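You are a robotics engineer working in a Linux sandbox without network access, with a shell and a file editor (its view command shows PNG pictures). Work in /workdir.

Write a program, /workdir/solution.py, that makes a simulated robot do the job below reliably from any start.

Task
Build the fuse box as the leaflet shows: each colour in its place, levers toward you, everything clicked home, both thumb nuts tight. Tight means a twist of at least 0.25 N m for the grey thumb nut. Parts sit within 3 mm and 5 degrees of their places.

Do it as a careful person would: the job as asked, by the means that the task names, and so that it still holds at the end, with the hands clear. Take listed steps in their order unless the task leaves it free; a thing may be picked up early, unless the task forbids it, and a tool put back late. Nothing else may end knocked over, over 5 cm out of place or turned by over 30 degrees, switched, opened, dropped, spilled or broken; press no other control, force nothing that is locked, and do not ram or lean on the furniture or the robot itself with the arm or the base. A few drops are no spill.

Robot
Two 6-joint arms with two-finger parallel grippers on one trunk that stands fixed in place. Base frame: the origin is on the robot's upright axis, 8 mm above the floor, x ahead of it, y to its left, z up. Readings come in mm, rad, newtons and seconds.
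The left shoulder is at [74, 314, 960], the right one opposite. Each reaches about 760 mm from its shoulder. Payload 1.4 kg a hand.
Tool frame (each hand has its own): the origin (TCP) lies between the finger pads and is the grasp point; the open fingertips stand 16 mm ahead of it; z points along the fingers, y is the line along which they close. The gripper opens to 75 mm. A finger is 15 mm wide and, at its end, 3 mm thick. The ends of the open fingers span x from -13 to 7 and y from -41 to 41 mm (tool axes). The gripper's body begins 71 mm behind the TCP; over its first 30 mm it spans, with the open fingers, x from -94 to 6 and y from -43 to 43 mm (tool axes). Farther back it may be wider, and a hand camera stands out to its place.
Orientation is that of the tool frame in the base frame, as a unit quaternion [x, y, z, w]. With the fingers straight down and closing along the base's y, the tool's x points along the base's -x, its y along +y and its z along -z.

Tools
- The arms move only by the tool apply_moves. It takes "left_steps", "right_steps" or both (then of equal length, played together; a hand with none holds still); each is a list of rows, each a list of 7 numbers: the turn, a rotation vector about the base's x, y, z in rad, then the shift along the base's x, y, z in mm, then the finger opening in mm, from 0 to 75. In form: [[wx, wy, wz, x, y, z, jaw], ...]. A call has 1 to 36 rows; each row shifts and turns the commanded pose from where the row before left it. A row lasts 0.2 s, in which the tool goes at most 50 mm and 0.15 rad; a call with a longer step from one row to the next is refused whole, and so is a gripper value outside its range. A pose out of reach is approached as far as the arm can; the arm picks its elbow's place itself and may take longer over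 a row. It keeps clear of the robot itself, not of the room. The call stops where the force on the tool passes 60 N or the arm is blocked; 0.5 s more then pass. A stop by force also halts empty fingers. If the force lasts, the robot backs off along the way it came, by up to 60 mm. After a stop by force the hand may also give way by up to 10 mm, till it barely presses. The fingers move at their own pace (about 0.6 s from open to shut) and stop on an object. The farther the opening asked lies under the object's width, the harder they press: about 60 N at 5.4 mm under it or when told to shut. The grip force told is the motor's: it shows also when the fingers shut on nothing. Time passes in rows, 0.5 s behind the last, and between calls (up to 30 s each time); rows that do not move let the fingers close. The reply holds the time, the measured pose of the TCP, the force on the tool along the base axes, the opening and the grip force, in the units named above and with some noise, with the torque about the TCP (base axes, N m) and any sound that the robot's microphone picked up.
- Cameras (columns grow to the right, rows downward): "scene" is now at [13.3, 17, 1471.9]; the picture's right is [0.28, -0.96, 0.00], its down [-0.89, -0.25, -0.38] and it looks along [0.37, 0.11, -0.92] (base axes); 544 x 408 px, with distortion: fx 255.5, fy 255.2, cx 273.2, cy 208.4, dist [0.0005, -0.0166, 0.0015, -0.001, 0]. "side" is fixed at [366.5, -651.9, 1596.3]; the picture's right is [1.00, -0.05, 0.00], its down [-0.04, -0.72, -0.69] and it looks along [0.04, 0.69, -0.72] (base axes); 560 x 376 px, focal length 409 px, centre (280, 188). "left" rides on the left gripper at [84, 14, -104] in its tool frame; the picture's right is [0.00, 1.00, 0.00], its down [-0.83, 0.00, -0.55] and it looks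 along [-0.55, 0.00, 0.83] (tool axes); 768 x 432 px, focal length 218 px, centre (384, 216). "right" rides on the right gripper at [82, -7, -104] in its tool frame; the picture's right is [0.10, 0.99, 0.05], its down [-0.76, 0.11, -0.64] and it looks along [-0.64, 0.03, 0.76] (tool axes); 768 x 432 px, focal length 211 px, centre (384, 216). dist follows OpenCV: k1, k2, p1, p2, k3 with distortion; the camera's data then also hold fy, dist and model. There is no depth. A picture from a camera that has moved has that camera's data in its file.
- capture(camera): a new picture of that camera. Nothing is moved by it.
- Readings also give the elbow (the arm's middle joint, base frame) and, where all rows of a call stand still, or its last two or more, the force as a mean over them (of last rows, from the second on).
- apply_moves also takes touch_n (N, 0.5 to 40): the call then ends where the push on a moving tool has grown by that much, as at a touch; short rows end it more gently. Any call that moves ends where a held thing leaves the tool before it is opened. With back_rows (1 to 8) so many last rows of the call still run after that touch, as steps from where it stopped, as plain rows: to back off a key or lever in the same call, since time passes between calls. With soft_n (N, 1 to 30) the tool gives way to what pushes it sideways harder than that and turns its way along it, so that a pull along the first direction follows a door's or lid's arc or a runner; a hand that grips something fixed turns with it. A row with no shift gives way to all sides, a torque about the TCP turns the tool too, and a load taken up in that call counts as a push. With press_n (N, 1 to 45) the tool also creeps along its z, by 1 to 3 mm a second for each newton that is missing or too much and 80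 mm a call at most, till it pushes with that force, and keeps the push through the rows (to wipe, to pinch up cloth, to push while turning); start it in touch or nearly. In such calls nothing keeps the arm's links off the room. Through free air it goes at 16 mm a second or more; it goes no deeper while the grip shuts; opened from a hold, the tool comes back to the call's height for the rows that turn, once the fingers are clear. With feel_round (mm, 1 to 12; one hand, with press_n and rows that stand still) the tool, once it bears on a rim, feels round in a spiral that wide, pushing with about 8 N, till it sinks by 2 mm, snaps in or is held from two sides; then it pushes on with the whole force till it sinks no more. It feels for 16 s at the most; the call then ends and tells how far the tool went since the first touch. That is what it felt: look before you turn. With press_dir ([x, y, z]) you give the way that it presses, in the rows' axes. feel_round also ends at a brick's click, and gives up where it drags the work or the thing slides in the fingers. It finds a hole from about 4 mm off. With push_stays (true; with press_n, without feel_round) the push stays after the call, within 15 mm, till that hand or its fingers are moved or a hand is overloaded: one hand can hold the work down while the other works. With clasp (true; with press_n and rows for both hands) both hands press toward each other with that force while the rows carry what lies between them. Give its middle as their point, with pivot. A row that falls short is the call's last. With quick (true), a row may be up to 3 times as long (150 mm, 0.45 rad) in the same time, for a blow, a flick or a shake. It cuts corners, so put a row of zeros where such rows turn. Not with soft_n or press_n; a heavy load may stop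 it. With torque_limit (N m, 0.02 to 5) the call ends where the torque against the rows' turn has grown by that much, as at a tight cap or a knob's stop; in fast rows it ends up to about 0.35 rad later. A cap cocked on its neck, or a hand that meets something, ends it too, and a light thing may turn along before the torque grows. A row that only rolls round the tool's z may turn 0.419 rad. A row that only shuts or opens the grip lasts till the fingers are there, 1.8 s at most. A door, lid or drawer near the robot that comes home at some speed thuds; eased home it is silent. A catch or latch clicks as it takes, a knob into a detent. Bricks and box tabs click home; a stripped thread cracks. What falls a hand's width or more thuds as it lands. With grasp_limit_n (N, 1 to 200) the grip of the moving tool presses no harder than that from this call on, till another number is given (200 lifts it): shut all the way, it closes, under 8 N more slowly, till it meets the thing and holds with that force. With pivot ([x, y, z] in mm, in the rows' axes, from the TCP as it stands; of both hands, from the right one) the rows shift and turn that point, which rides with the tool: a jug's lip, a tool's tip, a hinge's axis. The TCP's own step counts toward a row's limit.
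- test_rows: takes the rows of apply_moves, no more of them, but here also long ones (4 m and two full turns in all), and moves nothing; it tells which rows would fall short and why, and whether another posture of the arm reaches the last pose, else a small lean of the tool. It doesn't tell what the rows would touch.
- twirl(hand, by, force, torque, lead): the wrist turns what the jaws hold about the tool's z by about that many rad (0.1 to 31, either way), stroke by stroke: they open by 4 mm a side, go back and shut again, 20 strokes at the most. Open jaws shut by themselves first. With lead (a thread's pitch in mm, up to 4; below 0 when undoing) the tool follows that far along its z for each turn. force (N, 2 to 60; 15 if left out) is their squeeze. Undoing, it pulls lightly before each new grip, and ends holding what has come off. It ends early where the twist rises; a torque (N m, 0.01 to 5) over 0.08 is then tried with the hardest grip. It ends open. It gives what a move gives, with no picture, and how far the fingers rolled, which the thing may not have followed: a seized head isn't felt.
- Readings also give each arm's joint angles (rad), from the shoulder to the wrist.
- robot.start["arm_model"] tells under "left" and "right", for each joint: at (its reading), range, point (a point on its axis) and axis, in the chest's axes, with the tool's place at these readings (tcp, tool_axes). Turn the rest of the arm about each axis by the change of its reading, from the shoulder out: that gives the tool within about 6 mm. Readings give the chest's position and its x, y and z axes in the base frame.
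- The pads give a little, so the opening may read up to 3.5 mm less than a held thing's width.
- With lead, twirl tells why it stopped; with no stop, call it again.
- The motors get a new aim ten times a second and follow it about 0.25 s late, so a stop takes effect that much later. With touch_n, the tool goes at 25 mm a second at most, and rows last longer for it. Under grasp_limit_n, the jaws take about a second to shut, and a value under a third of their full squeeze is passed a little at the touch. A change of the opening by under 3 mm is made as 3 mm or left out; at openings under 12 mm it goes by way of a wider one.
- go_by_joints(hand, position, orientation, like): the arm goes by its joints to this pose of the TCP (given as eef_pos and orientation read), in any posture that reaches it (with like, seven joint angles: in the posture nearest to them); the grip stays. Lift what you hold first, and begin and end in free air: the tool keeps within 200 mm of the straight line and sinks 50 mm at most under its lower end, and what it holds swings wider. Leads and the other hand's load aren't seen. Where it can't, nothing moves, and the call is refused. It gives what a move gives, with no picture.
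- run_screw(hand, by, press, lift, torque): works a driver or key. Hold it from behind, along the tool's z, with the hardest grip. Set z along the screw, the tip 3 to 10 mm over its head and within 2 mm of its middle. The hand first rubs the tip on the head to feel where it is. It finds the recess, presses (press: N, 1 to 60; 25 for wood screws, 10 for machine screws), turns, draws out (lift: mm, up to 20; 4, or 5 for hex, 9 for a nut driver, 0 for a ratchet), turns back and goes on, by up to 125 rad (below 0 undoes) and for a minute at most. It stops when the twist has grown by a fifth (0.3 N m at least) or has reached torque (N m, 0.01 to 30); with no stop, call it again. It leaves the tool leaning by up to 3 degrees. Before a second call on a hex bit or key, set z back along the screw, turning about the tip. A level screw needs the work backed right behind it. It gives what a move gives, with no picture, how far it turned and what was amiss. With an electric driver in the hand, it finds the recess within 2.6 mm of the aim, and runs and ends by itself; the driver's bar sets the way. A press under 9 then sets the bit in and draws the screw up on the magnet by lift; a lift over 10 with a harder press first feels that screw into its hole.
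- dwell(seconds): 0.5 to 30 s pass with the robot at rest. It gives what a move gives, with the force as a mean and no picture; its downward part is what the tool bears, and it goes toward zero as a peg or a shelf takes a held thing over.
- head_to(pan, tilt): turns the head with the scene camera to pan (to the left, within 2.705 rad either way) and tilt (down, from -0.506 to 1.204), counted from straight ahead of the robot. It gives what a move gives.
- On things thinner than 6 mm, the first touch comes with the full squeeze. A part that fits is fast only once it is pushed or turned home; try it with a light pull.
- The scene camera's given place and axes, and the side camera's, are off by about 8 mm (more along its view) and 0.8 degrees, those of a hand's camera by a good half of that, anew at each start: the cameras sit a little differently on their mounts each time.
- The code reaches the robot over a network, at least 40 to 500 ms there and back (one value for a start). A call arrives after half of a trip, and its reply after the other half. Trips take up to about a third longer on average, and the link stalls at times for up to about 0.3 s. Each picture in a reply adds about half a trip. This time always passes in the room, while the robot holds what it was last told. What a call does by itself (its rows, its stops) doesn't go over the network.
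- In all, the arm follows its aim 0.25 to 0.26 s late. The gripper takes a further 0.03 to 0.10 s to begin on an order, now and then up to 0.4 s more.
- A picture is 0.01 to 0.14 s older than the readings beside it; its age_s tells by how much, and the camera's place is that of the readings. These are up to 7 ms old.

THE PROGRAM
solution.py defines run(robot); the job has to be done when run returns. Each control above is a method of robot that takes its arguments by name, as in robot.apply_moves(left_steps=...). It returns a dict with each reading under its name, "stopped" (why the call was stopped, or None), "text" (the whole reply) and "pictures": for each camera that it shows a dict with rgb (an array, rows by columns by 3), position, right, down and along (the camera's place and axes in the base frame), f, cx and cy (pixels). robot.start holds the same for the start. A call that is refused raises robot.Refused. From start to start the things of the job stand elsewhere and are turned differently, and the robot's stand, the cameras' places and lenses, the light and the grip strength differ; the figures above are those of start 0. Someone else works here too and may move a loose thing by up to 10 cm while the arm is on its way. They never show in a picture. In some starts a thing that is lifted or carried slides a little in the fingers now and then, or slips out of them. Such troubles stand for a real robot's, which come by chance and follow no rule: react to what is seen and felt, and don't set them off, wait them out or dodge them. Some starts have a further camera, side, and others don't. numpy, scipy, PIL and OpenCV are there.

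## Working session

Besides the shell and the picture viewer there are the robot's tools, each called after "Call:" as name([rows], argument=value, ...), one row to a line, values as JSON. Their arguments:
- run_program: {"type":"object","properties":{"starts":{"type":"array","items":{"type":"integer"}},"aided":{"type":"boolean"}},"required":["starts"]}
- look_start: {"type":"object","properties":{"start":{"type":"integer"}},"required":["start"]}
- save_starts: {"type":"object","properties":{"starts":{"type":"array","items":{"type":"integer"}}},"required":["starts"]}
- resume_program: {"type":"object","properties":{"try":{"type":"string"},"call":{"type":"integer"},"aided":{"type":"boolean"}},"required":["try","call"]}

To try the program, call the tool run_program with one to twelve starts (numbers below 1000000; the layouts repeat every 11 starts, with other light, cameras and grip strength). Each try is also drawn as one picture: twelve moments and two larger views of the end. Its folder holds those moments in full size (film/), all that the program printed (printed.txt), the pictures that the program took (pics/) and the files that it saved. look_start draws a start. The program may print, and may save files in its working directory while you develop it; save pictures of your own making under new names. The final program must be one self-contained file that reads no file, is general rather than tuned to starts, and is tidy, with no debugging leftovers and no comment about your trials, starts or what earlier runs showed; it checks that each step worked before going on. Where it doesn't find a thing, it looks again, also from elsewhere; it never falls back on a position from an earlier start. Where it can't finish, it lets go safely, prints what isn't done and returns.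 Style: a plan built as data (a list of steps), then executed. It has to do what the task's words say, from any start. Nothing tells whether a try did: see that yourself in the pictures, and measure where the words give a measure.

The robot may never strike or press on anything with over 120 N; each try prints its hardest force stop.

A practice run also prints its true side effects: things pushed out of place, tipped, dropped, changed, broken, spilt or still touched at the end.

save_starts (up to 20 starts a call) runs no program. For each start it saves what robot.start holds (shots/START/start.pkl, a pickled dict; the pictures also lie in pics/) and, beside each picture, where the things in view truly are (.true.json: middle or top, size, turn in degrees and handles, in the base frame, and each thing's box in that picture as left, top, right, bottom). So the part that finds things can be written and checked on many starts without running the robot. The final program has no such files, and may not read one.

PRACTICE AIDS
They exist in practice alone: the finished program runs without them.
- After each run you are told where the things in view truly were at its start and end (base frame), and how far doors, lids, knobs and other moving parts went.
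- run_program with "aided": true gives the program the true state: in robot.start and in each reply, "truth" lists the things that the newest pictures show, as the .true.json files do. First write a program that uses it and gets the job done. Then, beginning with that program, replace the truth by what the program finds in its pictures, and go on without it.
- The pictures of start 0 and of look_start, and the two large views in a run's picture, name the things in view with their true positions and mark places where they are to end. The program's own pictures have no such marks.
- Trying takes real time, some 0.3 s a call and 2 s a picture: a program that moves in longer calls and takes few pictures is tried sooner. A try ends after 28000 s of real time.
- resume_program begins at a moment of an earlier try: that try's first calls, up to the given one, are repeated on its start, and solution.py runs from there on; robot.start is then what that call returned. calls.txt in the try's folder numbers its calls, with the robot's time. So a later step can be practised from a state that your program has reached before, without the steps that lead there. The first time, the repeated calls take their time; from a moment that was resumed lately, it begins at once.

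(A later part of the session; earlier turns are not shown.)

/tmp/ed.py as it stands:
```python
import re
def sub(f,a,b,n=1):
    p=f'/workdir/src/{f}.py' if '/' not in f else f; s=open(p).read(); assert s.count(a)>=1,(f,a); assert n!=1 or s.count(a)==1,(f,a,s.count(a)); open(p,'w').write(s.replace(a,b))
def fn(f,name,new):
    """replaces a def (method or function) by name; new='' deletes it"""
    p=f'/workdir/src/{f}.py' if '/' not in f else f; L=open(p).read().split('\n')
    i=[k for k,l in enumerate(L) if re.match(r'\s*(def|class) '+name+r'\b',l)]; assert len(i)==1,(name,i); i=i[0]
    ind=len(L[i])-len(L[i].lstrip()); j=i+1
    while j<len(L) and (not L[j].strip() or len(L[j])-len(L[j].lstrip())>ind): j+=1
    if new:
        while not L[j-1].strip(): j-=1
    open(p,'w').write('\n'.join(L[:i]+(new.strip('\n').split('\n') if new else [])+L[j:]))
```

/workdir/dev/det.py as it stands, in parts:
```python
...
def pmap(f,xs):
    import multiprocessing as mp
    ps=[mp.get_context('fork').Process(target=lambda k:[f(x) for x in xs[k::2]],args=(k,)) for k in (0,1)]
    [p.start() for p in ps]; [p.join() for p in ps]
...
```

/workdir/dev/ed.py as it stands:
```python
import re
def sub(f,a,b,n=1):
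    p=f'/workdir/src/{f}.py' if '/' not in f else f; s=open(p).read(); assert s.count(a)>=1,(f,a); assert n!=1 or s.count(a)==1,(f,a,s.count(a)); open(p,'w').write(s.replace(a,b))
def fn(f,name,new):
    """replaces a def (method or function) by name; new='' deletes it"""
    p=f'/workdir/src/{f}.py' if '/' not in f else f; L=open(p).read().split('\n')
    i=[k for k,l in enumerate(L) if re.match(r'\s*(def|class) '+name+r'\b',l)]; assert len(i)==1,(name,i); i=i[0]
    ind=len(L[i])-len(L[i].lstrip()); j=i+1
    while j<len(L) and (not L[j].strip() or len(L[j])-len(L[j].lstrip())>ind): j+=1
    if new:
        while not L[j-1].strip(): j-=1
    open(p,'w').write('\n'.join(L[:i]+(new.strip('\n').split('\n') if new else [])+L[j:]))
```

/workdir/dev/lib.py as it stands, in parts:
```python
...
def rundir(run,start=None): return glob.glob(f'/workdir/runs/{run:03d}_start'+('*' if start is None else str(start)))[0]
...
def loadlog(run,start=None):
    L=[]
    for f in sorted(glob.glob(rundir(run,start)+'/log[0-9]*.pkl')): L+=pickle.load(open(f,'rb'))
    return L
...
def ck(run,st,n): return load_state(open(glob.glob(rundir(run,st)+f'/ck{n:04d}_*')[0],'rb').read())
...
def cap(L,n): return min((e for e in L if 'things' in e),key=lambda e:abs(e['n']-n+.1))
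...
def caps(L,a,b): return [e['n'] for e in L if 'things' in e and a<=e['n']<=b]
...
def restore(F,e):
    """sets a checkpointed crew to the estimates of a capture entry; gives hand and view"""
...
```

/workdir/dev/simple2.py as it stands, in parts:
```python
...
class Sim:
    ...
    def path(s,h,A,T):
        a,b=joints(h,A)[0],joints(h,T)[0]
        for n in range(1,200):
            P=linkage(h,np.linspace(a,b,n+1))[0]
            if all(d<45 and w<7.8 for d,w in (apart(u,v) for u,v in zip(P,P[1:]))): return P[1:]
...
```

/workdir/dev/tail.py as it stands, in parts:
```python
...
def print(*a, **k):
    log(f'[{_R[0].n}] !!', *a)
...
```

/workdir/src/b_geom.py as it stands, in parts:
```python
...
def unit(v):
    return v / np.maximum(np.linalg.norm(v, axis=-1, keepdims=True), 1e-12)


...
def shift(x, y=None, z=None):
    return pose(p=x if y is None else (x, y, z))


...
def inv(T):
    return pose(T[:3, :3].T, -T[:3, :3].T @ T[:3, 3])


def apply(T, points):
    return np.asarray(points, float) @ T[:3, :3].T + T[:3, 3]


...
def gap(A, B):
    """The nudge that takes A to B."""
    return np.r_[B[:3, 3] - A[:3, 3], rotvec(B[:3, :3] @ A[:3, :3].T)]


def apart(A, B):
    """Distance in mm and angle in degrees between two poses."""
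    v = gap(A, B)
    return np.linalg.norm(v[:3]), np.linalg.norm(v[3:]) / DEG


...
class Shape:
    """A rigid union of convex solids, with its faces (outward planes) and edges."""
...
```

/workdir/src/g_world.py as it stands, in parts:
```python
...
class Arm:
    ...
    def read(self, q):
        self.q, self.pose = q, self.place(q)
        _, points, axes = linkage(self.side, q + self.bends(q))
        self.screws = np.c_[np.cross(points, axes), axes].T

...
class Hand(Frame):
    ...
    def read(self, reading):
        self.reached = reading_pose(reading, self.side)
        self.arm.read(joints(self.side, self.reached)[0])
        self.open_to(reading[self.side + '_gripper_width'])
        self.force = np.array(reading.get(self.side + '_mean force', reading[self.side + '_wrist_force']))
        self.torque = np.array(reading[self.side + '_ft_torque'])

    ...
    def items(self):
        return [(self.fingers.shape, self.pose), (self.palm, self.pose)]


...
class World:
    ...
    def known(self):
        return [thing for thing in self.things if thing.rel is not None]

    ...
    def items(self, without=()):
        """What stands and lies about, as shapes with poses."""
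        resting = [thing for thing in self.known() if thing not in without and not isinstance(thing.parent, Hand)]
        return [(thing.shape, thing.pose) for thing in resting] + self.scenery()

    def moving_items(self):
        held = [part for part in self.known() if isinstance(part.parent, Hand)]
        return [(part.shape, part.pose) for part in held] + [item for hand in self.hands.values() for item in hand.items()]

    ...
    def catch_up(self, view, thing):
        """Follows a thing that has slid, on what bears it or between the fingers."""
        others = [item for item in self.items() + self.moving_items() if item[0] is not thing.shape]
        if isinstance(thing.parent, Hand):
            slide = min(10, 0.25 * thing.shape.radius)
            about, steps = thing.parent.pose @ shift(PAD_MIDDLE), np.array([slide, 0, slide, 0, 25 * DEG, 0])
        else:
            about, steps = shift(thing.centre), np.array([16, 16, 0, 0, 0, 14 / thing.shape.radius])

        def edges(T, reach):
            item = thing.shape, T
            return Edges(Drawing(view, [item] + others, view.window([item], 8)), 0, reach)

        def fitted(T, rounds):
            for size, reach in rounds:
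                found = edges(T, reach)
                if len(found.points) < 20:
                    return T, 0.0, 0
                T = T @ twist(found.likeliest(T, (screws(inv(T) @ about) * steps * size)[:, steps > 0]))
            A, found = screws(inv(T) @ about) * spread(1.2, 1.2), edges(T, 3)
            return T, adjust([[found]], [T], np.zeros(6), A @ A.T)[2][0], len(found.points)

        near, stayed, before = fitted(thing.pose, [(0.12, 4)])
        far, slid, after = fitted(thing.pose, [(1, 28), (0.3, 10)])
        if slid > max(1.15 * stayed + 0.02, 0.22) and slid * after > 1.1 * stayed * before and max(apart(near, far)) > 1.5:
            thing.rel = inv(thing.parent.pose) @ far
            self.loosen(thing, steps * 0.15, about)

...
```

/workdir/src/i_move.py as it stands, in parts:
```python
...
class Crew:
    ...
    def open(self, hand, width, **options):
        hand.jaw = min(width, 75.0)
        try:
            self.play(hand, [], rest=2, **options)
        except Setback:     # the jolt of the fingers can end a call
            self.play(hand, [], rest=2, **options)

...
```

```bash
cd /workdir && python3 - <<'E'
exec(open('dev/ed.py').read())
sub('g_world','''        """Follows a thing that has slid, on what bears it or between the fingers."""
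        others = [item for item in self.items() + self.moving_items() if item[0] is not thing.shape]
''','''        """Follows a thing that has slid with all that it carries, on what bears it or between the fingers."""
        group = [each for each in self.known() if thing in (each, each.parent)]
        others = [item for item in self.items(group) + self.moving_items() if item[0] is not thing.shape]
        shape = Shape([(*apply(inv(thing.pose) @ each.pose, np.array(rings)), paint)
                       for each in group for *rings, paint in each.shape.solids])
''')
sub('g_world',"            item = thing.shape, T\n","            item = shape, T\n")
sub('g_world',"""        if slid > max(1.15""","""        if DBG: DBG.append((stayed, before, slid, after, gap(near, far)))
        if slid > max(1.15""")
E
grep -n "^def apply" -A3 src/b_geom.py
cat >> dev/lib.py <<'E'
def scene(run,st,n,L=None):
    """crew and view as after capture n"""
    L=L or loadlog(run,st); e=cap(L,n); ns=sorted(int(os.path.basename(f)[2:6]) for f in glob.glob(rundir(run,st)+'/ck*')); ns=[k for k in ns if k<e['n']]
    F=ck(run,st,ns[-1]); W=F.world
    if [t.kind for t in W.known()]!=[t[0] for t in e['things']]: return None
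    for t,(k,T,_,_,h) in zip(W.known(),e['things']):
        if h: t.parent=W.hands[h]
        elif isinstance(t.parent,Hand): t.parent=W.base if abs(apply(inv(W.base.pose),T[:3,3])[:2]/[125,85]).max()<1 else W.board
    return (F,*restore(F,e))
E
cat > /tmp/p5.py <<'E'
def case(c):
    global DBG
    run,st,n=c; L=loadlog(run,st); F,h,v=scene(run,st,n,L); W=F.world; p=cap(L,caps(L,0,n-1)[-1])
    W.base.rel=inv(p['things'][0][1])@p['things'][1][1]; DBG=[0]; t=time.time(); W.catch_up(v,W.base); a=DBG[-1]
    print(c,'stay %.2f*%d slid %.2f*%d'%a[:4],a[4][:2].round(1),'%.1fs'%(time.time()-t),flush=True)
pmap(case,[(28,62,883),(28,62,908),(28,62,1028),(28,62,1074),(26,36,203),(26,36,211),(26,36,274),(26,36,331),(25,33,1033),(25,33,1064),(25,41,508),(26,42,756),(28,59,338)])
E
./q "$(cat /tmp/p5.py)" | cut -c1-200
```

```text
47:def apply(T, points):
48-    return np.asarray(points, float) @ T[:3, :3].T + T[:3, 3]
49-
50-
(28, 62, 908) stay 0.04*742 slid 0.36*689 [10.4 16.6] 0.2s
(28, 62, 883) stay 0.18*2284 slid 0.24*2321 [-12.5  -0. ] 0.3s
(28, 62, 1074) stay 0.21*2084 slid 0.21*2079 [-0.1  0.1] 0.3s
(28, 62, 1028) stay 0.41*1853 slid 0.41*1844 [ 0.1 -0.2] 0.3s
(26, 36, 203) stay 0.13*72 slid 0.47*93 [-1.9 -4.3] 0.1s
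(26, 36, 274) stay 0.12*802 slid 0.48*852 [13.3 -0.9] 0.2s
(25, 33, 1033) stay 0.00*22 slid 0.72*40 [-3.3  0.6] 0.1s
(25, 41, 508) stay 0.07*718 slid 0.15*750 [-20.5  -8.7] 0.2s
(28, 59, 338) stay 0.32*1431 slid 0.41*1441 [-0.1  2.2] 0.2sProcess ForkProcess-2:
Traceback (most recent call last):
  File "<string>", line 25, in <lambda>
  File "<string>", line 3, in case
TypeError: cannot unpack non-iterable NoneType object
```

```bash
cd /workdir && python3 - <<'E'
exec(open('dev/ed.py').read())
sub('g_world',"""        if DBG: DBG.append((stayed, before, slid, after, gap(near, far)))
        if slid > max(1.15 * stayed + 0.02, 0.22) and slid * after > 1.1 * stayed * before and max(apart(near, far)) > 1.5:
""","""        better = slid > max(1.15 * stayed + 0.02, 0.22) and slid * after > 1.1 * stayed * before + (shape.radius / 25) ** 2
        if better and max(apart(near, far)) > 1.5:
""")
E
cat > /tmp/p5.py <<'E'
def case(c):
    run,st=c; L=loadlog(run,st); rng=np.random.default_rng(0); out=[]
    ns=[e['n'] for e in L if 'things' in e and e['n']>60 and e['things'][1][3]>.2 and np.linalg.norm((e['things'][1][1]-e['hands'][e['kw']['camera']][0])[:2,3])<140]
    for n in ns[::7]:
        s=scene(run,st,n,L)
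        if not s: continue
        F,h,v=s; W=F.world; R=W.base.rel; W.catch_up(v,W.base); a=apart(R,W.base.rel)[0]
        d=unit(np.r_[rng.normal(size=2),0])*rng.uniform(4,11); W.base.rel=R@shift(d); W.catch_up(v,W.base); b=apart(R,W.base.rel)[0]
        out.append('.' if a<1.5 and b<2.5 else ' %d:%.0f/%.0f '%(n,a,b))
    print(c,''.join(out),flush=True)
pmap(case,[(28,s) for s in (55,56,59,60,65,58)])
E
./q "$(cat /tmp/p5.py)" | cut -c1-400
```

```text
(28, 56)  63:0/4 .. 223:0/4 ............. 1171:0/4 ....
(28, 55)  78:0/4 .. 231:0/4 ...... 645:0/5 ...... 1036:0/4 . 1175:0/4 ...
(28, 60)  61:0/4 ..... 310:0/4 ............. 1010:0/5 .......
(28, 59)  63:0/4 .. 264:0/4 ............. 1013:0/4 . 1097:0/4  1149:0/5 ......
(28, 58)  61:0/4 .. 174:0/4 .. 421:0/4 ............ 1133:0/4 ..
(28, 65)  64:0/4 .. 235:0/4 ............. 892:0/4 . 992:0/4 .. 1263:0/7 .
```

```bash
cd /workdir && ls src bak runs | tail -60 && wc -l src/* && cat dev/build.py
```

```text
015_start0
015_start1
015_start3
015_start6
015_start8
016_start11
017_start0
017_start1
017_start3
017_start6
017_start8
018_start6
019_start22
019_start23
019_start24
019_start25
019_start26
019_start27
019_start28
019_start29
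019_start30
019_start31
019_start32
020_start31
021_start31
022_start31
023_start31
024_start31
025_start33
025_start37
025_start41
025_start43
026_start34
026_start35
026_start36
026_start38
026_start39
026_start42
026_start52
028_start55
028_start56
028_start58
028_start59
028_start60
028_start62
028_start65

src:
a_head.py
b_geom.py
c2_kinds.py
c_models.py
d_see.py
e_arm.py
f_find.py
g_world.py
h_plan.py
i_move.py
j_work.py
k_job.py
    21 src/a_head.py
   159 src/b_geom.py
    85 src/c2_kinds.py
   132 src/c_models.py
   237 src/d_see.py
    85 src/e_arm.py
   330 src/f_find.py
   327 src/g_world.py
   515 src/h_plan.py
   326 src/i_move.py
   545 src/j_work.py
    51 src/k_job.py
  2813 total
"""build.py [final] | [exp file] [run start call]"""
import sys, glob, base64
src = ''.join(open(f).read() for f in sorted(glob.glob('/workdir/src/*.py'), key=lambda f: f.replace('_', ' ')))
a = sys.argv[1:]
if a != ['final']:
    for n in ('rec', 'trace', 'ckpt', 'tail'): src += open(f'/workdir/dev/{n}.py').read()
    src += '\n' + open(f'/workdir/exp/{a[0]}.py').read()
    resume = None
    if len(a) > 1:
        f = glob.glob(f'/workdir/runs/{int(a[1]):03d}_start{a[2]}*/ck{int(a[3]):04d}_*.bin')[0]; print(f)
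        resume = (int(a[3]), base64.b64encode(open(f, 'rb').read()))
    src += f'\nRESUME = {resume!r}\n'
compile(src, 'solution.py', 'exec'); open('/workdir/solution.py', 'w').write(src); print(len(src))
```

```bash
cd /workdir && cat src/h_plan.py
```

```text
# --------------------------------------------------------------------------------------------
# Free space, grasps and routes
# --------------------------------------------------------------------------------------------

MARGINS = ((1, 0), (2, 0), (4, 0), (7, 2), (8, 8), (16, 16))       # aside and up
BARE, SLIM, FAIR, SAFE, CLEAR, WIDE = range(6)


def skin(solids, spacing):
    """Points all over the faces of some solids."""
    points = []
    for low, high, _ in solids:
        sides = [(low[i - 1], low[i], high[i], high[i - 1]) for i in range(len(low))]
        for a, b, c, d in sides + [ring[::len(ring) // 4] for ring in (low, high)]:
            u, v = (np.linspace(0, 1, int(np.linalg.norm(ends, axis=1).max() / spacing) + 2)
                    for ends in ([b - a, c - d], [d - a, c - b]))
            u, v = u[:, None, None], v[:, None]
            points.append(((a + u * (b - a)) * (1 - v) + (d + u * (c - d)) * v).reshape(-1, 3))
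    return np.unique(np.vstack(points).round(1), axis=0).astype(np.float32)


@cache
def hand_points():
    """Groups of points on a shut hand: where, how they move with the opening, and which margins they want."""
    body = [block((-94, 6), 43, (-101, -71), 'hand'), block((68, 97), 24, (-122, -88), 'hand'),
            drum(-44, 0, 29, (-130, -101), 'hand', 8), drum(-44, 0, 42, (-205, -130), 'hand', 8)]
    groups = [(skin(fingers_model(0, [0]), 3), 0.5, (BARE, SLIM, FAIR)),
              (skin(fingers_model(0, [1]), 5), 0.5, (BARE, SLIM, FAIR)),
              (skin(fingers_model(0, [2, 3]), 10), 0.5, (FAIR, CLEAR, CLEAR)),
              (skin(body, 16), 0, (SAFE, CLEAR, WIDE))]
    return [(points.T, np.sign(points[:, 1]) * np.float32(rate), margins) for points, rate, margins in groups]


WRIST_MOTOR = skin([drum(0, 0, 41, (0, 82), 'hand', 8)], 20)


def motor_poses(side, poses):
    """For tool poses: those of the wrist's motor, which stands out away from the arm's root."""
    axes, poses = linkage(side, joints(side, poses)[0])[2], poses @ shift(WRIST)
    poses[:, :3, :3] = np.stack([axes[:, 3], np.cross(axes[:, 3], axes[:, 4]), -axes[:, 4]], -1)
    return poses


class Relief:
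    """The heights of some items over a grid of 1 mm, grown by each of the margins."""

    def __init__(self, items, frame):
        self.into = inv(frame)
        corners = np.vstack([apply(self.into @ T, shape.corners) for shape, T in items])
        self.into = shift(*(20 - np.floor(corners.min(0)[:2])), 0) @ self.into
        heights = np.full((np.ptp(corners, axis=0)[:2] + 42).astype(int), -1e4, np.float32)
        for shape, T in items:
            corners, planes = apply(self.into @ T, shape.corners), shape.planes @ inv(self.into @ T)
            for s in range(len(shape.solids)):
                self._raise(heights, corners[slice(*shape.first_corner[s:s + 2])],
                            planes[slice(*shape.first_face[s:s + 2])])
        self.grown = [cv2.dilate(heights, np.ones((2 * aside + 1,) * 2, np.uint8)) + up for aside, up in MARGINS]

    @staticmethod
    def _raise(heights, corners, planes):
        (x0, y0, _), (x1, y1, _) = corners.min(0).astype(int), corners.max(0).astype(int) + 2
        x, y = np.ogrid[x0:x1, y0:y1]
        outline = cv2.convexHull(corners[:, :2].astype(np.float32))[:, 0]
        top = np.full((x1 - x0, y1 - y0), corners[:, 2].max(), np.float32)
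        for a, b, c, d in planes[planes[:, 2] > 0.2]:
            np.minimum(top, -a / c * x - (b * y + d) / c, out=top)
        for (ax, ay), (bx, by) in zip(outline, np.roll(outline, -1, 0)):
            top[(bx - ax) * (y - ay) < (by - ay) * (x - ax)] = -1e4
        np.maximum(heights[x0:x1, y0:y1], top, out=heights[x0:x1, y0:y1])

    def _over(self, points, margins):
        """For each margin, the heights over it of points given by pose, axis and point."""
        rows, columns = self.grown[0].shape
        x, y = (np.clip(points[:, k] + 0.5, 0, top - 1).astype(np.int32) for k, top in enumerate((rows, columns)))
        cell = x * columns + y
        return [points[:, 2] - self.grown[m].take(cell) for m in margins]

    def over(self, poses, points, margin):
        M = self.into @ poses
        return self._over(M[:, :3, :3] @ points.T + M[:, :3, 3:], [margin])[0]

    def cost(self, poses, openings, least=BARE):
        """How tight it is for a hand at each pose: zero if it is well clear, infinite if it would touch."""
        M, openings = (self.into @ poses)[:, :3].astype(np.float32), np.broadcast_to(np.float32(openings), len(poses))
        cost = np.zeros(len(poses))
        for points, rate, margins in hand_points():
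            left = np.flatnonzero(np.isfinite(cost))
            places = M[left, :, :3] @ points + M[left, :, 3:] + (M[left, :, 1] * openings[left, None])[..., None] * rate
            touch, tight, near = (h.min(1) for h in self._over(places, [max(m, least) for m in margins]))
            cost[left] += np.where(touch < 0, np.inf, 1.5 * (tight < 0) + 0.7 * (near < 0))
        for side in SIDES:
            left = np.flatnonzero(np.isfinite(cost))
            cost[left[self.over(motor_poses(side, poses[left]), WRIST_MOTOR, max(SAFE, least)).min(1) < 0]] = np.inf
        return cost


TIP = 14.8
PAD = np.array([[-5.9, TIP], [5.8, TIP], [7.6, 1.8], [-17.5, 1.8]])     # its outline in the tool's x and z
PAD_MIDDLE = np.array([-1.5, 0, 8.5])


class Grasps:
    """The ways to hold a kind of part: tool poses in its frame, with widths, openings and costs."""

    def __init__(self, kind, scale):
        self.shape = Shape(kind.solids, scale)
        found = [grasp for patch in kind.patches for grasp in self._on_patch(patch, scale, kind.slants)]
        self.poses, self.widths, self.skews, self.costs = map(np.array, zip(*found))
        self.openings = np.maximum(self.widths + 9, 15)
        self.points = self.poses[:, :3] @ [*PAD_MIDDLE, 1]
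        self.costs += kind.heft * np.linalg.norm(self.points - self.shape.middle, axis=1)

    @staticmethod
    def _on_patch(patch, scale, slants):
        ranges = np.array([span(patch.x), span(patch.y), span(patch.z)]) * scale
        axis = 'xyz'.index(patch.axis)
        plane, width = [(axis + 1) % 3, (axis + 2) % 3], np.ptp(ranges[axis])
        pad = np.mgrid[-17:8, -0.5:TIP:1].reshape(2, -1).T
        pad = pad[(pad[:, 0] > 0.9 * pad[:, 1] - 19.1) & (pad[:, 0] < 7.9 - 0.14 * pad[:, 1])]
        sizes = np.ptp(ranges[plane], axis=1)
        enough = min(70, 0.25 * sizes.prod(), 5 * sizes.min())
        for angle, sign in itertools.product(np.arange(slants) * 2 * np.pi / slants, (-1, 1)):
            y, z = sign * np.eye(3)[axis], [np.cos(angle), np.sin(angle)] @ np.eye(3)[plane]
            R = np.c_[np.cross(y, z), y, z]
            choices = []
            for k in plane:
                size, ahead = np.ptp(ranges[k]), np.sign(z[k])
                count = 1 if size < 36 else 3 if size < 90 else 7
                spots = ranges[k].mean() + (np.arange(count) - count // 2) * (size - 16) / max(count - 1, 1)
                choices.append(list(spots - R[k] @ PAD_MIDDLE))
                if size < 36 and abs(z[k]) > 0.2:
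                    lead = (ahead * PAD @ R[k, ::2]).max()
                    depths = [size - 0.7, size - 2.5] if size < 15 else [7, 9, 11, 15] + [24] * int(abs(z[k]) < 0.8)
                    choices[-1] += [ranges[k].mean() + ahead * (depth - size / 2 - lead) for depth in depths]
            for place in itertools.product(*choices):
                on = pad @ R[plane][:, ::2].T + place
                on = on[((on > ranges[plane, 0]) & (on < ranges[plane, 1])).all(1)]
                if len(on) >= enough:
                    G = pose(R, ranges.mean(1))
                    G[plane, 3] = place
                    yield G, width, patch.skews, patch.cost + patch.fussy * np.sin(2 * angle) ** 2 + 150 / len(on)

    @cache
    def _open(self, up):
        R = pose(Rotation.align_vectors([UP], [up])[0].as_matrix())
        return np.isfinite(Relief([(self.shape, R)], np.eye(4)).cost(R @ self.poses, self.openings))

    def askew(self, T, degrees):
        """Tool poses and openings for a part at T, swung about a line through the pads where that is allowed."""
        tools, pads = T @ self.poses, apply(T, self.points)
        for axis, direction in zip('xy', T[:3].T):
            some = self.skews == axis
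            tools[some, :3, :3] = spin(direction * degrees * DEG) @ tools[some, :3, :3]
        tools[:, :3, 3] = pads - tools[:, :3, :3] @ PAD_MIDDLE
        return tools, self.openings + (self.skews == 'y') * 14 * abs(np.tan(degrees * DEG))

    def open_at(self, T):
        """Which grasps can be reached from above, as far as the part itself goes, when it has this pose."""
        k = np.argmax(abs(T[2, :3]))
        return self._open(tuple(np.eye(3)[k] * np.sign(T[2, k]))) & (self.poses[:, :3, 2] @ T[2, :3] < -0.2)


@cache
def grasps_of(kind, scale):
    return Grasps(KINDS[kind], scale)


def note_slide(part):
    """Tells whether a part sits in the fingers otherwise than planned, and if so, plans with it as it sits."""
    distance, angle = apart(inv(part.rel) @ shift(PAD_MIDDLE), part.hold @ shift(PAD_MIDDLE))
    if slid := distance > 4 or angle > 7:
        part.hold = inv(part.rel)
    return slid


def flat_pose(world, part):
    """A part's pose, set exactly on the ground, if it is seen to lie there on its broadest face."""
    T, size = part.pose, part.shape.high - part.shape.low
    normal = T[:3, size.argmin()] * np.sign(T[2, size.argmin()])
    centre = np.r_[part.centre[:2], world.ground(part.centre)[0] + size.min() / 2]
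    flat = pose(spin(np.cross(normal, UP)) @ T[:3, :3], centre) @ shift(-part.shape.middle)
    return flat if normal[2] > 0.98 and abs(apply(flat - T, part.shape.corners)[:, 2]).max() < 5 else None


def raised(T, height):
    return shift(0, 0, height) @ T


def reach_cost(hand, poses):
    q, margin = hand.reach(poses)
    return np.where((margin > 3) & (np.sin(q[..., 4]) > 0.3), 10 / np.maximum(margin, 3), np.inf)


BALLS = np.array([[-2, 0, 5, 16], [-10, 0, -20, 23], [-20, 0, -50, 33], [-38, 0, -86, 69], [-42, 0, -160, 66],
                  [80, 0, -105, 28]], float)     # centres and radii of balls that hold a hand


def hand_balls(poses):
    return [(poses[:, :3] @ [x, y, z, 1], radius) for x, y, z, radius in BALLS]


def arm_balls(side, poses):
    points = linkage(side, joints(side, poses)[0])[1]
    return hand_balls(poses) + [(points[:, 2] + k / 5 * (points[:, 3] - points[:, 2]), radius)
                                for k, radius in enumerate((75, 55, 50, 58, 78, 82))]


def least_gap(first, second):
    """The least distance between two sets of balls, for each pair of their poses."""
    return np.min([cdist(a, b) - r - s for a, r in first for b, s in second], axis=0)


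@dataclass
class Leg:
    """One action on a part's way: 'drag', 'pick', 'lay', 'pass' or 'fit'."""
    action: str
    pose: np.ndarray = None     # of the part; for 'fit' it is counted from the part's place
    hand: Hand = None           # the hand that takes it
    grasp: int = None
    skew: float = 0.0
    tool: np.ndarray = None     # the tool's pose on it, and the way by which it is dragged
    way: np.ndarray = None
    cost: float = 0.0
    then: 'Leg' = None          # what follows if the part comes to sit in the fingers as meant


class Route:
    """Finds the next leg for a part toward a goal, or with none, into a hand.

    A hold is a hand and a grasp; costs are arrays over all holds."""
    LAY, PASS = 6.0, 14.0

    def __init__(self, world, part, goal=None, shunned=(), without=()):
        self.world, self.part, self.goal, self.kind = world, part, goal, KINDS[part.kind]
        self.grasps, self.hands = grasps_of(part.kind, world.scale), list(world.hands.values())
        self.relief, self.poses = world.relief([part, *without]), self.grasps.poses.copy()
        self.taking = self.grasps.costs + np.zeros((2, 1))
        for hand, grasp in shunned:
            self.taking[self.hands.index(hand)] += 4 * np.exp(-self.unlike(self.poses[grasp]) / 15)
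        self.held, self.flat = None, flat_pose(world, part)
        if part.parent in self.hands:
            self.held = self.hands.index(part.parent), part.grasp
            note_slide(part)
            self.poses[part.grasp] = part.hold

    def unlike(self, G):
        return np.linalg.norm((self.poses - G)[:, :3] * [30, 30, 30, 1], axis=(1, 2))

    def at(self, T, relief, skew=None):
        """The cost of each hold when the part has this pose."""
        cost, some = np.full((2, len(self.poses)), np.inf), self.grasps.open_at(T)
        tools, openings = T @ self.poses, self.grasps.openings
        if skew is not None:
            tools, openings = self.grasps.askew(T, skew)
            tools, some = off_ground(self.world, tools, openings), some & ((self.grasps.skews != '') | (skew == 0))
        if self.held:
            own = tools[self.held[1]]
            some[self.held[1]] = own[2, 2] < -0.1 and abs(own[2, 1]) < 0.45
        some = np.flatnonzero(some)
        for i, hand in enumerate(self.hands):
            cost[i, some] = np.maximum(reach_cost(hand, tools[some]), reach_cost(hand, raised(tools[some], 35)))
        if relief:
            some = np.flatnonzero(np.isfinite(cost).any(0))
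            cost[:, some] += np.maximum(relief.cost(tools[some], openings[some]), relief.cost(tools[some], self.grasps.widths[some]))
        return cost + 1.5 * (1 + tools[:, 2, 2])

    def pick_ups(self, place, skews=(0, -6, 6, -13, 13, -20, 20, -27, 27, -34, 34)):
        """The ways to take the part from a place: its pose (or a twin), a skew, and the costs."""
        rates = np.where(self.grasps.skews == 'y', 0.025, 0.01)
        return [(place @ twin, skew, self.at(place @ twin, self.relief, skew) + self.taking + rates * skew ** 2)
                for twin in self.kind.twins for skew in (skews if any(self.grasps.skews) else [0])]

    def hindered_by(self, item):
        """Whether the part could hardly be taken from where it lies if this item stood about, too."""
        relief = self.world.relief([self.part], [item])
        return min((self.at(self.part.pose @ twin, relief, 0) + self.taking).min() for twin in self.kind.twins) > 6

    def slides(self):
        """The ways in which the part can slide over level ground, each in two stretches; short ones first."""
        shape, axes = self.part.shape, self.world.board.pose[:3, :2].T
        foot = apply(self.flat, skin([block(*zip(shape.low + 4, shape.high - 4), 'hand')], 8)) * [1, 1, 0]
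        under = -self.relief.over(np.eye(4)[None], foot, BARE)[0]
        foot[:, 2] = np.percentile(under, 45, method='nearest')
        foot = foot[under < foot[:, 2] + 0.6]       # it may slide along what it lies against
        grid = np.moveaxis(np.mgrid[-70:71, -20:21], 0, -1) * 10
        poses = np.array([shift(step @ axes) for step in grid.reshape(-1, 2)])
        close, wide = (self.relief.over(poses, foot, margin).reshape(*grid.shape[:2], -1) for margin in (BARE, WIDE))
        overhang = (close > 2.5).mean(2)
        narrow = (close.min(2) > -0.6) & (overhang <= 1.1 * overhang[70, 20])
        roomy = narrow & (wide.min(2) > -16.6)

        def reached(free, axis):
            blocks = np.cumsum(~free, axis)
            return free & (blocks == blocks.take([free.shape[axis] // 2], axis))

        ways = []
        for first, second in ((0, 1), (1, 0)):
            ends = reached(narrow, first).take([narrow.shape[second] // 2], second) & (reached(roomy, second) | (grid[..., second] == 0))
            ways += [(end[first] * axes[first], end[second] * axes[second]) for end in grid[ends] if end[first] and not (end % 20).any()]
        return sorted(ways, key=lambda way: np.linalg.norm(way, axis=1).sum())

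    def drag(self, limit):
        """A leg that slides the part toward a place where it is taken at a cost under the limit."""
        best = None
        for way in self.slides():
            cost = self.kind.drag + np.linalg.norm(way, axis=1).sum() / 60
            if cost + self.taking.min() > limit:
                break
            cost += min(costs.min() for *_, costs in self.pick_ups(shift(sum(way)) @ self.flat, (0, -20, 20)))
            leg = cost < limit and self.fingertip_leg(way[0])
            if leg:
                best, limit, leg.cost = leg, cost, cost + self.LAY
        return best

    def fingertip_leg(self, way):
        """The leg in which a fingertip on the part's bulkiest solid draws it farthest along a straight way."""
        shape, T, legs = self.part.shape, self.flat, []
        centre, half = (a[np.argmax(shape.boxes[1].prod(1))] for a in shape.boxes)
        length, ahead = min(np.linalg.norm(way), 200), unit(way)
        points = np.unique(centre + np.outer(np.linspace(-1, 1, 9), np.maximum(half - max(half.min(), 7), 0) * (half == half.max())), axis=0)
        points = apply(T, points) - 0.15 * (shape.high - shape.low).min() * ahead     # so that it does not tip over
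        points = points[self.world.ground(points)[0] == self.world.ground(points)[0].max()]
        points[:, 2] -= Relief([(shape, T)], np.eye(4)).over(np.eye(4)[None], points, FAIR)[0]
        levers = points - apply(T, centre)
        swerves = abs(levers @ np.cross(UP, ahead)) / 12 + np.maximum(-levers @ ahead, 0) / 50
        for hand in self.hands:
            tools = np.vstack([on_tiptoe(facing(hand.side, point + ahead * length / 3) @ LEANS, point) for point in points])
            costs = np.repeat(swerves, len(LEANS))
            for distance in np.arange(0, length + 1, 10):
                poses = shift(ahead * distance) @ tools
                cost = np.maximum(reach_cost(hand, poses), reach_cost(hand, raised(poses, -12))) + 3 * (1 + tools[:, 2, 2])
                cost[np.isfinite(cost)] += self.relief.cost(poses[np.isfinite(cost)], 0, SLIM)
                tools, costs = tools[np.isfinite(cost)], np.maximum(cost, costs)[np.isfinite(cost)]
                tools, costs = tools[np.argsort(costs)[:600]], np.sort(costs)[:600]
                if distance and len(costs):
                    legs.append(Leg('drag', T, hand, tool=tools[0], way=ahead * distance, cost=costs[0] + 8 * length / distance))
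        return min(legs, key=lambda leg: leg.cost, default=None)

    def free_places(self, rest):
        """Poses on free level ground for the part, lying in this way."""
        shape, board = self.part.shape, self.world.board.pose
        spots = np.mgrid[250:520:20, -460:461:20, 0:1].reshape(3, -1).T.astype(float)
        spots[:, 2] = self.world.ground(spots)[0]
        poses = np.array([shift(spot) for spot in spots])
        ring = skin([drum(0, 0, min(shape.radius, 60) + 45, (30, 31), 'hand', 8)], 25)
        crowded = 90 * (self.relief.over(poses, ring, WIDE).min(1) < 0)
        foot = skin([block(*abs(apply(rest, shape.corners)[:, :2]).max(0), (0, 0), 'hand')], 12)
        for heading in range(0, 360, 30):
            poses[:, :3, :3] = (board @ turn('z', heading))[:3, :3]
            level = self.relief.over(poses, foot, CLEAR).min(1) > -9
            borne = self.relief.over(poses, foot * 0.9, BARE).max(1) < 1
            for anchor in ([350, 0], [360, 220], [360, -220]):
                cost = np.where(level & borne, np.linalg.norm(spots[:, :2] - anchor, axis=1) + crowded, np.inf)
                if np.isfinite(cost.min()):
                    yield poses[np.argmin(cost)] @ rest

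    def resting(self, turned):
        """The pose of the part, so turned, on level ground at the origin."""
        T = pose(turned[:3, :3]) @ shift(-self.part.shape.middle)
        return raised(T, -apply(T, self.part.shape.corners)[:, 2].min())

    def lay_bys(self):
        """Poses in which the part could be laid to be taken anew, with rough costs."""
        floor = Relief([(Shape([block(270, 270, (-9, 0), 'wood')]), np.eye(4))], np.eye(4))
        for rest in map(self.resting, self.kind.lays or self.kind.rests):
            low = floor.cost(rest @ self.poses, self.grasps.openings)
            yield from ((T, self.at(T, None) + low) for T in self.free_places(rest))

    def put_down(self):
        """A leg that lays a held part on free ground, as low as it can be brought, however it then falls."""
        hand, found = self.part.parent, []
        for pitch in range(-60, 46, 15):
            rest = self.resting(turn('y', 180 - pitch) @ self.part.rel)
            rest = raised(rest, max(2 - apply(rest @ inv(self.part.rel), hand.fingers.shape.corners)[:, 2].min(), 0))
            poses = np.array(list(self.free_places(rest))).reshape(-1, 4, 4)
            tools = poses @ inv(self.part.rel)
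            costs = reach_cost(hand, tools) + self.relief.cost(tools, hand.width + 9) + apply(rest, self.part.shape.middle)[2] / 3
            costs += 0.4 * (abs(poses[:, 1, 3]) < 100)      # the middle is where parts change hands
            found += [Leg('lay', T, cost=cost) for T, cost in zip(poses, costs)]
        return min(found, key=lambda leg: leg.cost)

    def passes(self, givers, value):
        """For the holds in `givers`: the cost onward if the other hand takes the part in the air, and how."""
        air = np.tile(shift(420, 0, self.world.board.pose[2, 3] + 190), (500, 1, 1))
        air[:, :3, :3] = Rotation.random(len(air), random_state=0).as_matrix()
        air = air @ shift(-self.part.shape.middle)
        cost, legs = np.full(value.shape, np.inf), {}
        for i, j in ((0, 1), (1, 0)):
            onward = value[j] + self.taking[j]
            gives, takes = np.flatnonzero(givers[i]), np.argsort(onward)[:min(300, np.isfinite(onward).sum())]
            if not len(gives) or not len(takes):
                continue
            ease = []
            for hand, some in ((self.hands[i], gives), (self.hands[j], takes)):
                tools = air[:, None] @ self.poses[some]
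                inward = -np.sign(ROOT[hand.side][1]) * tools[..., 1, 2]
                easy = (tools[..., 2, 2] < -0.15) & (inward > 0.1) & (tools[..., 0, :] @ [*WRIST - 60 * UP, 1] > 240)
                for back in (0, 60):
                    easy[easy] = reach_cost(hand, tools[easy] @ shift(0, 0, -back)) < 0.4
                ease.append(easy)
            common = ease[0].T.astype(np.float32) @ ease[1]
            room = least_gap(hand_balls(self.poses[gives]), hand_balls(self.poses[takes]))
            total = np.where((common > 0) & (room > 3), onward[takes] + 15 / np.maximum(room, 3) + 2 / (common + 1), np.inf)
            for a, b in enumerate(total.argmin(1)):
                cost[i, gives[a]] = total[a, b] + self.PASS
                legs[i, gives[a]] = Leg('pass', air[np.argmax(ease[0][:, a] & ease[1][:, b])], self.hands[j], takes[b])
        return cost, legs

    def next_leg(self):
        pick_ups = [] if self.held else self.pick_ups(self.part.pose if self.flat is None else self.flat)
        start = np.min([cost for *_, cost in pick_ups] + [self.taking + np.inf], axis=0)
        if self.held:
            start[self.held] = 0
        elif self.flat is not None and start.min() > self.taking.min() + self.kind.drag + 2 and (leg := self.drag(start.min())):
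            return leg
        value, leg_for = min(self.stages(start), key=lambda stage: (start + stage[0]).min())
        hold = np.unravel_index(np.argmin(start + value), start.shape)
        if not np.isfinite((start + value)[hold]):
            return None
        if self.held:
            leg = leg_for(hold)
        else:
            T, skew, _ = min(pick_ups, key=lambda way: way[2][hold])
            leg = Leg('pick', T, self.hands[hold[0]], hold[1], skew, then=leg_for(hold))
        leg.cost = (start + value)[hold]
        return leg

    def stages(self, start):
        """The costs onward with ever more changes of hold, each with a function that tells the first leg."""
        if self.goal is None:
            return [(0, lambda hold: None)]
        off_middle = np.linalg.norm((self.grasps.points - self.part.shape.middle)[:, :2], axis=1)
        ends = np.array([self.at(self.goal @ twin, self.relief) for twin in self.kind.twins])
        ends += 0.03 * (off_middle - off_middle.min()) + 2 * (1 + self.poses[:, 2, 2])
        value = ends.min(0)
        stages = [(value, lambda hold: Leg('fit', self.kind.twins[ends[:, hold[0], hold[1]].argmin()]))]
        if (start + value).min() > start.min() + value.min() + self.LAY or not np.isfinite((start + value).min()):
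            stages += self.detours(start, value)
        return stages

    def detours(self, start, direct):
        """The stages in which the part is laid down and taken anew, or passed from hand to hand."""
        poses, costs = map(np.array, zip(*self.lay_bys()))
        checked, stages = set(), []

        def lay(value):
            while True:
                onward = (costs + value + self.taking).min((1, 2)) + self.LAY
                total = costs + onward[:, None, None]
                best = np.argmin((total + start).min((1, 2)))
                if best in checked:
                    stages.append((total.min(0), lambda hold: Leg('lay', poses[total[:, hold[0], hold[1]].argmin()])))
                    return np.minimum(value, total.min(0))
                checked.add(best)
                costs[best] = self.at(poses[best], self.relief)

        once = lay(direct)
        value = lay(once)
        if (start + value).min() > start.min() + direct.min() + self.PASS + self.LAY:
            givers = np.isfinite(start) | np.isfinite(costs).any(0) & (self.taking < self.taking.min() + 5)
            cost, legs = self.passes(givers & (once > direct.min() + self.PASS), once)
            stages.append((cost, lambda hold: legs[hold]))
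            lay(lay(np.minimum(value, cost)))
        return stages


def first_move(world, part, loose, goal=None, shunned=()):
    """The cost of bringing a part, and what to move first, by which leg: it may pay to clear loose neighbours away."""
    def plan(without):
        leg = Route(world, part, goal, shunned, without).next_leg()
        return leg.cost if leg else np.inf, part, leg

    own, loose = plan([]), [other for other in loose if other is not part]
    near = [other for other in loose if np.linalg.norm(other.centre - part.centre) + other.shape.radius < 150 + 2.5 * part.shape.radius]
    if not near or own[0] < 2 * Route.LAY or (free := plan(near)[0]) + Route.LAY + 3 >= own[0]:
        return own
    for other in sorted(near, key=lambda other: -other.shape.radius):
        if plan([each for each in near if each is not other])[0] < free + 2:
            near.remove(other)
    ways = [first_move(world, other, loose) for other in near]
    if not ways or (total := free + sum(Route.LAY + way[0] for way in ways)) >= own[0]:
        return own
    return total, *min(ways, key=lambda way: way[0])[1:]


def facing(side, point):
    """The tool at a point, fingers down, camera toward the arm's root."""
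    x, y, _ = np.asarray(point) - ROOT[side]
    return shift(point) @ turn('z', np.arctan2(y, x) / DEG) @ turn('y', 180)


LEANS = np.array([turn('x', side) @ turn('y', -pitch) @ turn('z', roll) for side in (0, -12, 12, -24, 24)
                  for pitch in range(0, 65, 4) for roll in range(-105, 106, 15)])      # of a tool that faces a point


def lowest_tip(tools):
    """The point (tool frame) with which the shut fingertips would touch level ground."""
    return np.clip(-8 * tools[..., 2, :3], -1, 1) * [5.8, 2.4, 0] + TIP * UP


def on_tiptoe(tools, point):
    """The tool poses, shifted so that their shut fingertips touch a point."""
    tools = tools.copy()
    tools[:, :3, 3] = point - np.einsum('nij,nj->ni', tools[:, :3, :3], lowest_tip(tools))
    return tools


def off_ground(world, tools, openings):
    """The tool poses, raised a little where the fingertips would scrape."""
    tools, cant = tools.copy(), abs(tools[:, 2, 1])
    tips = tools[:, 2, 3] + (tools[:, 2, :3:2] @ PAD.T).min(1) - cant * (openings / 2 + 3.4)
    tools[:, 2, 3] += np.clip(world.ground(tools[:, :3] @ [0, 0, TIP, 1])[0] + 0.2 - tips, 0, 1.5 + 12 * cant)
    return tools
```

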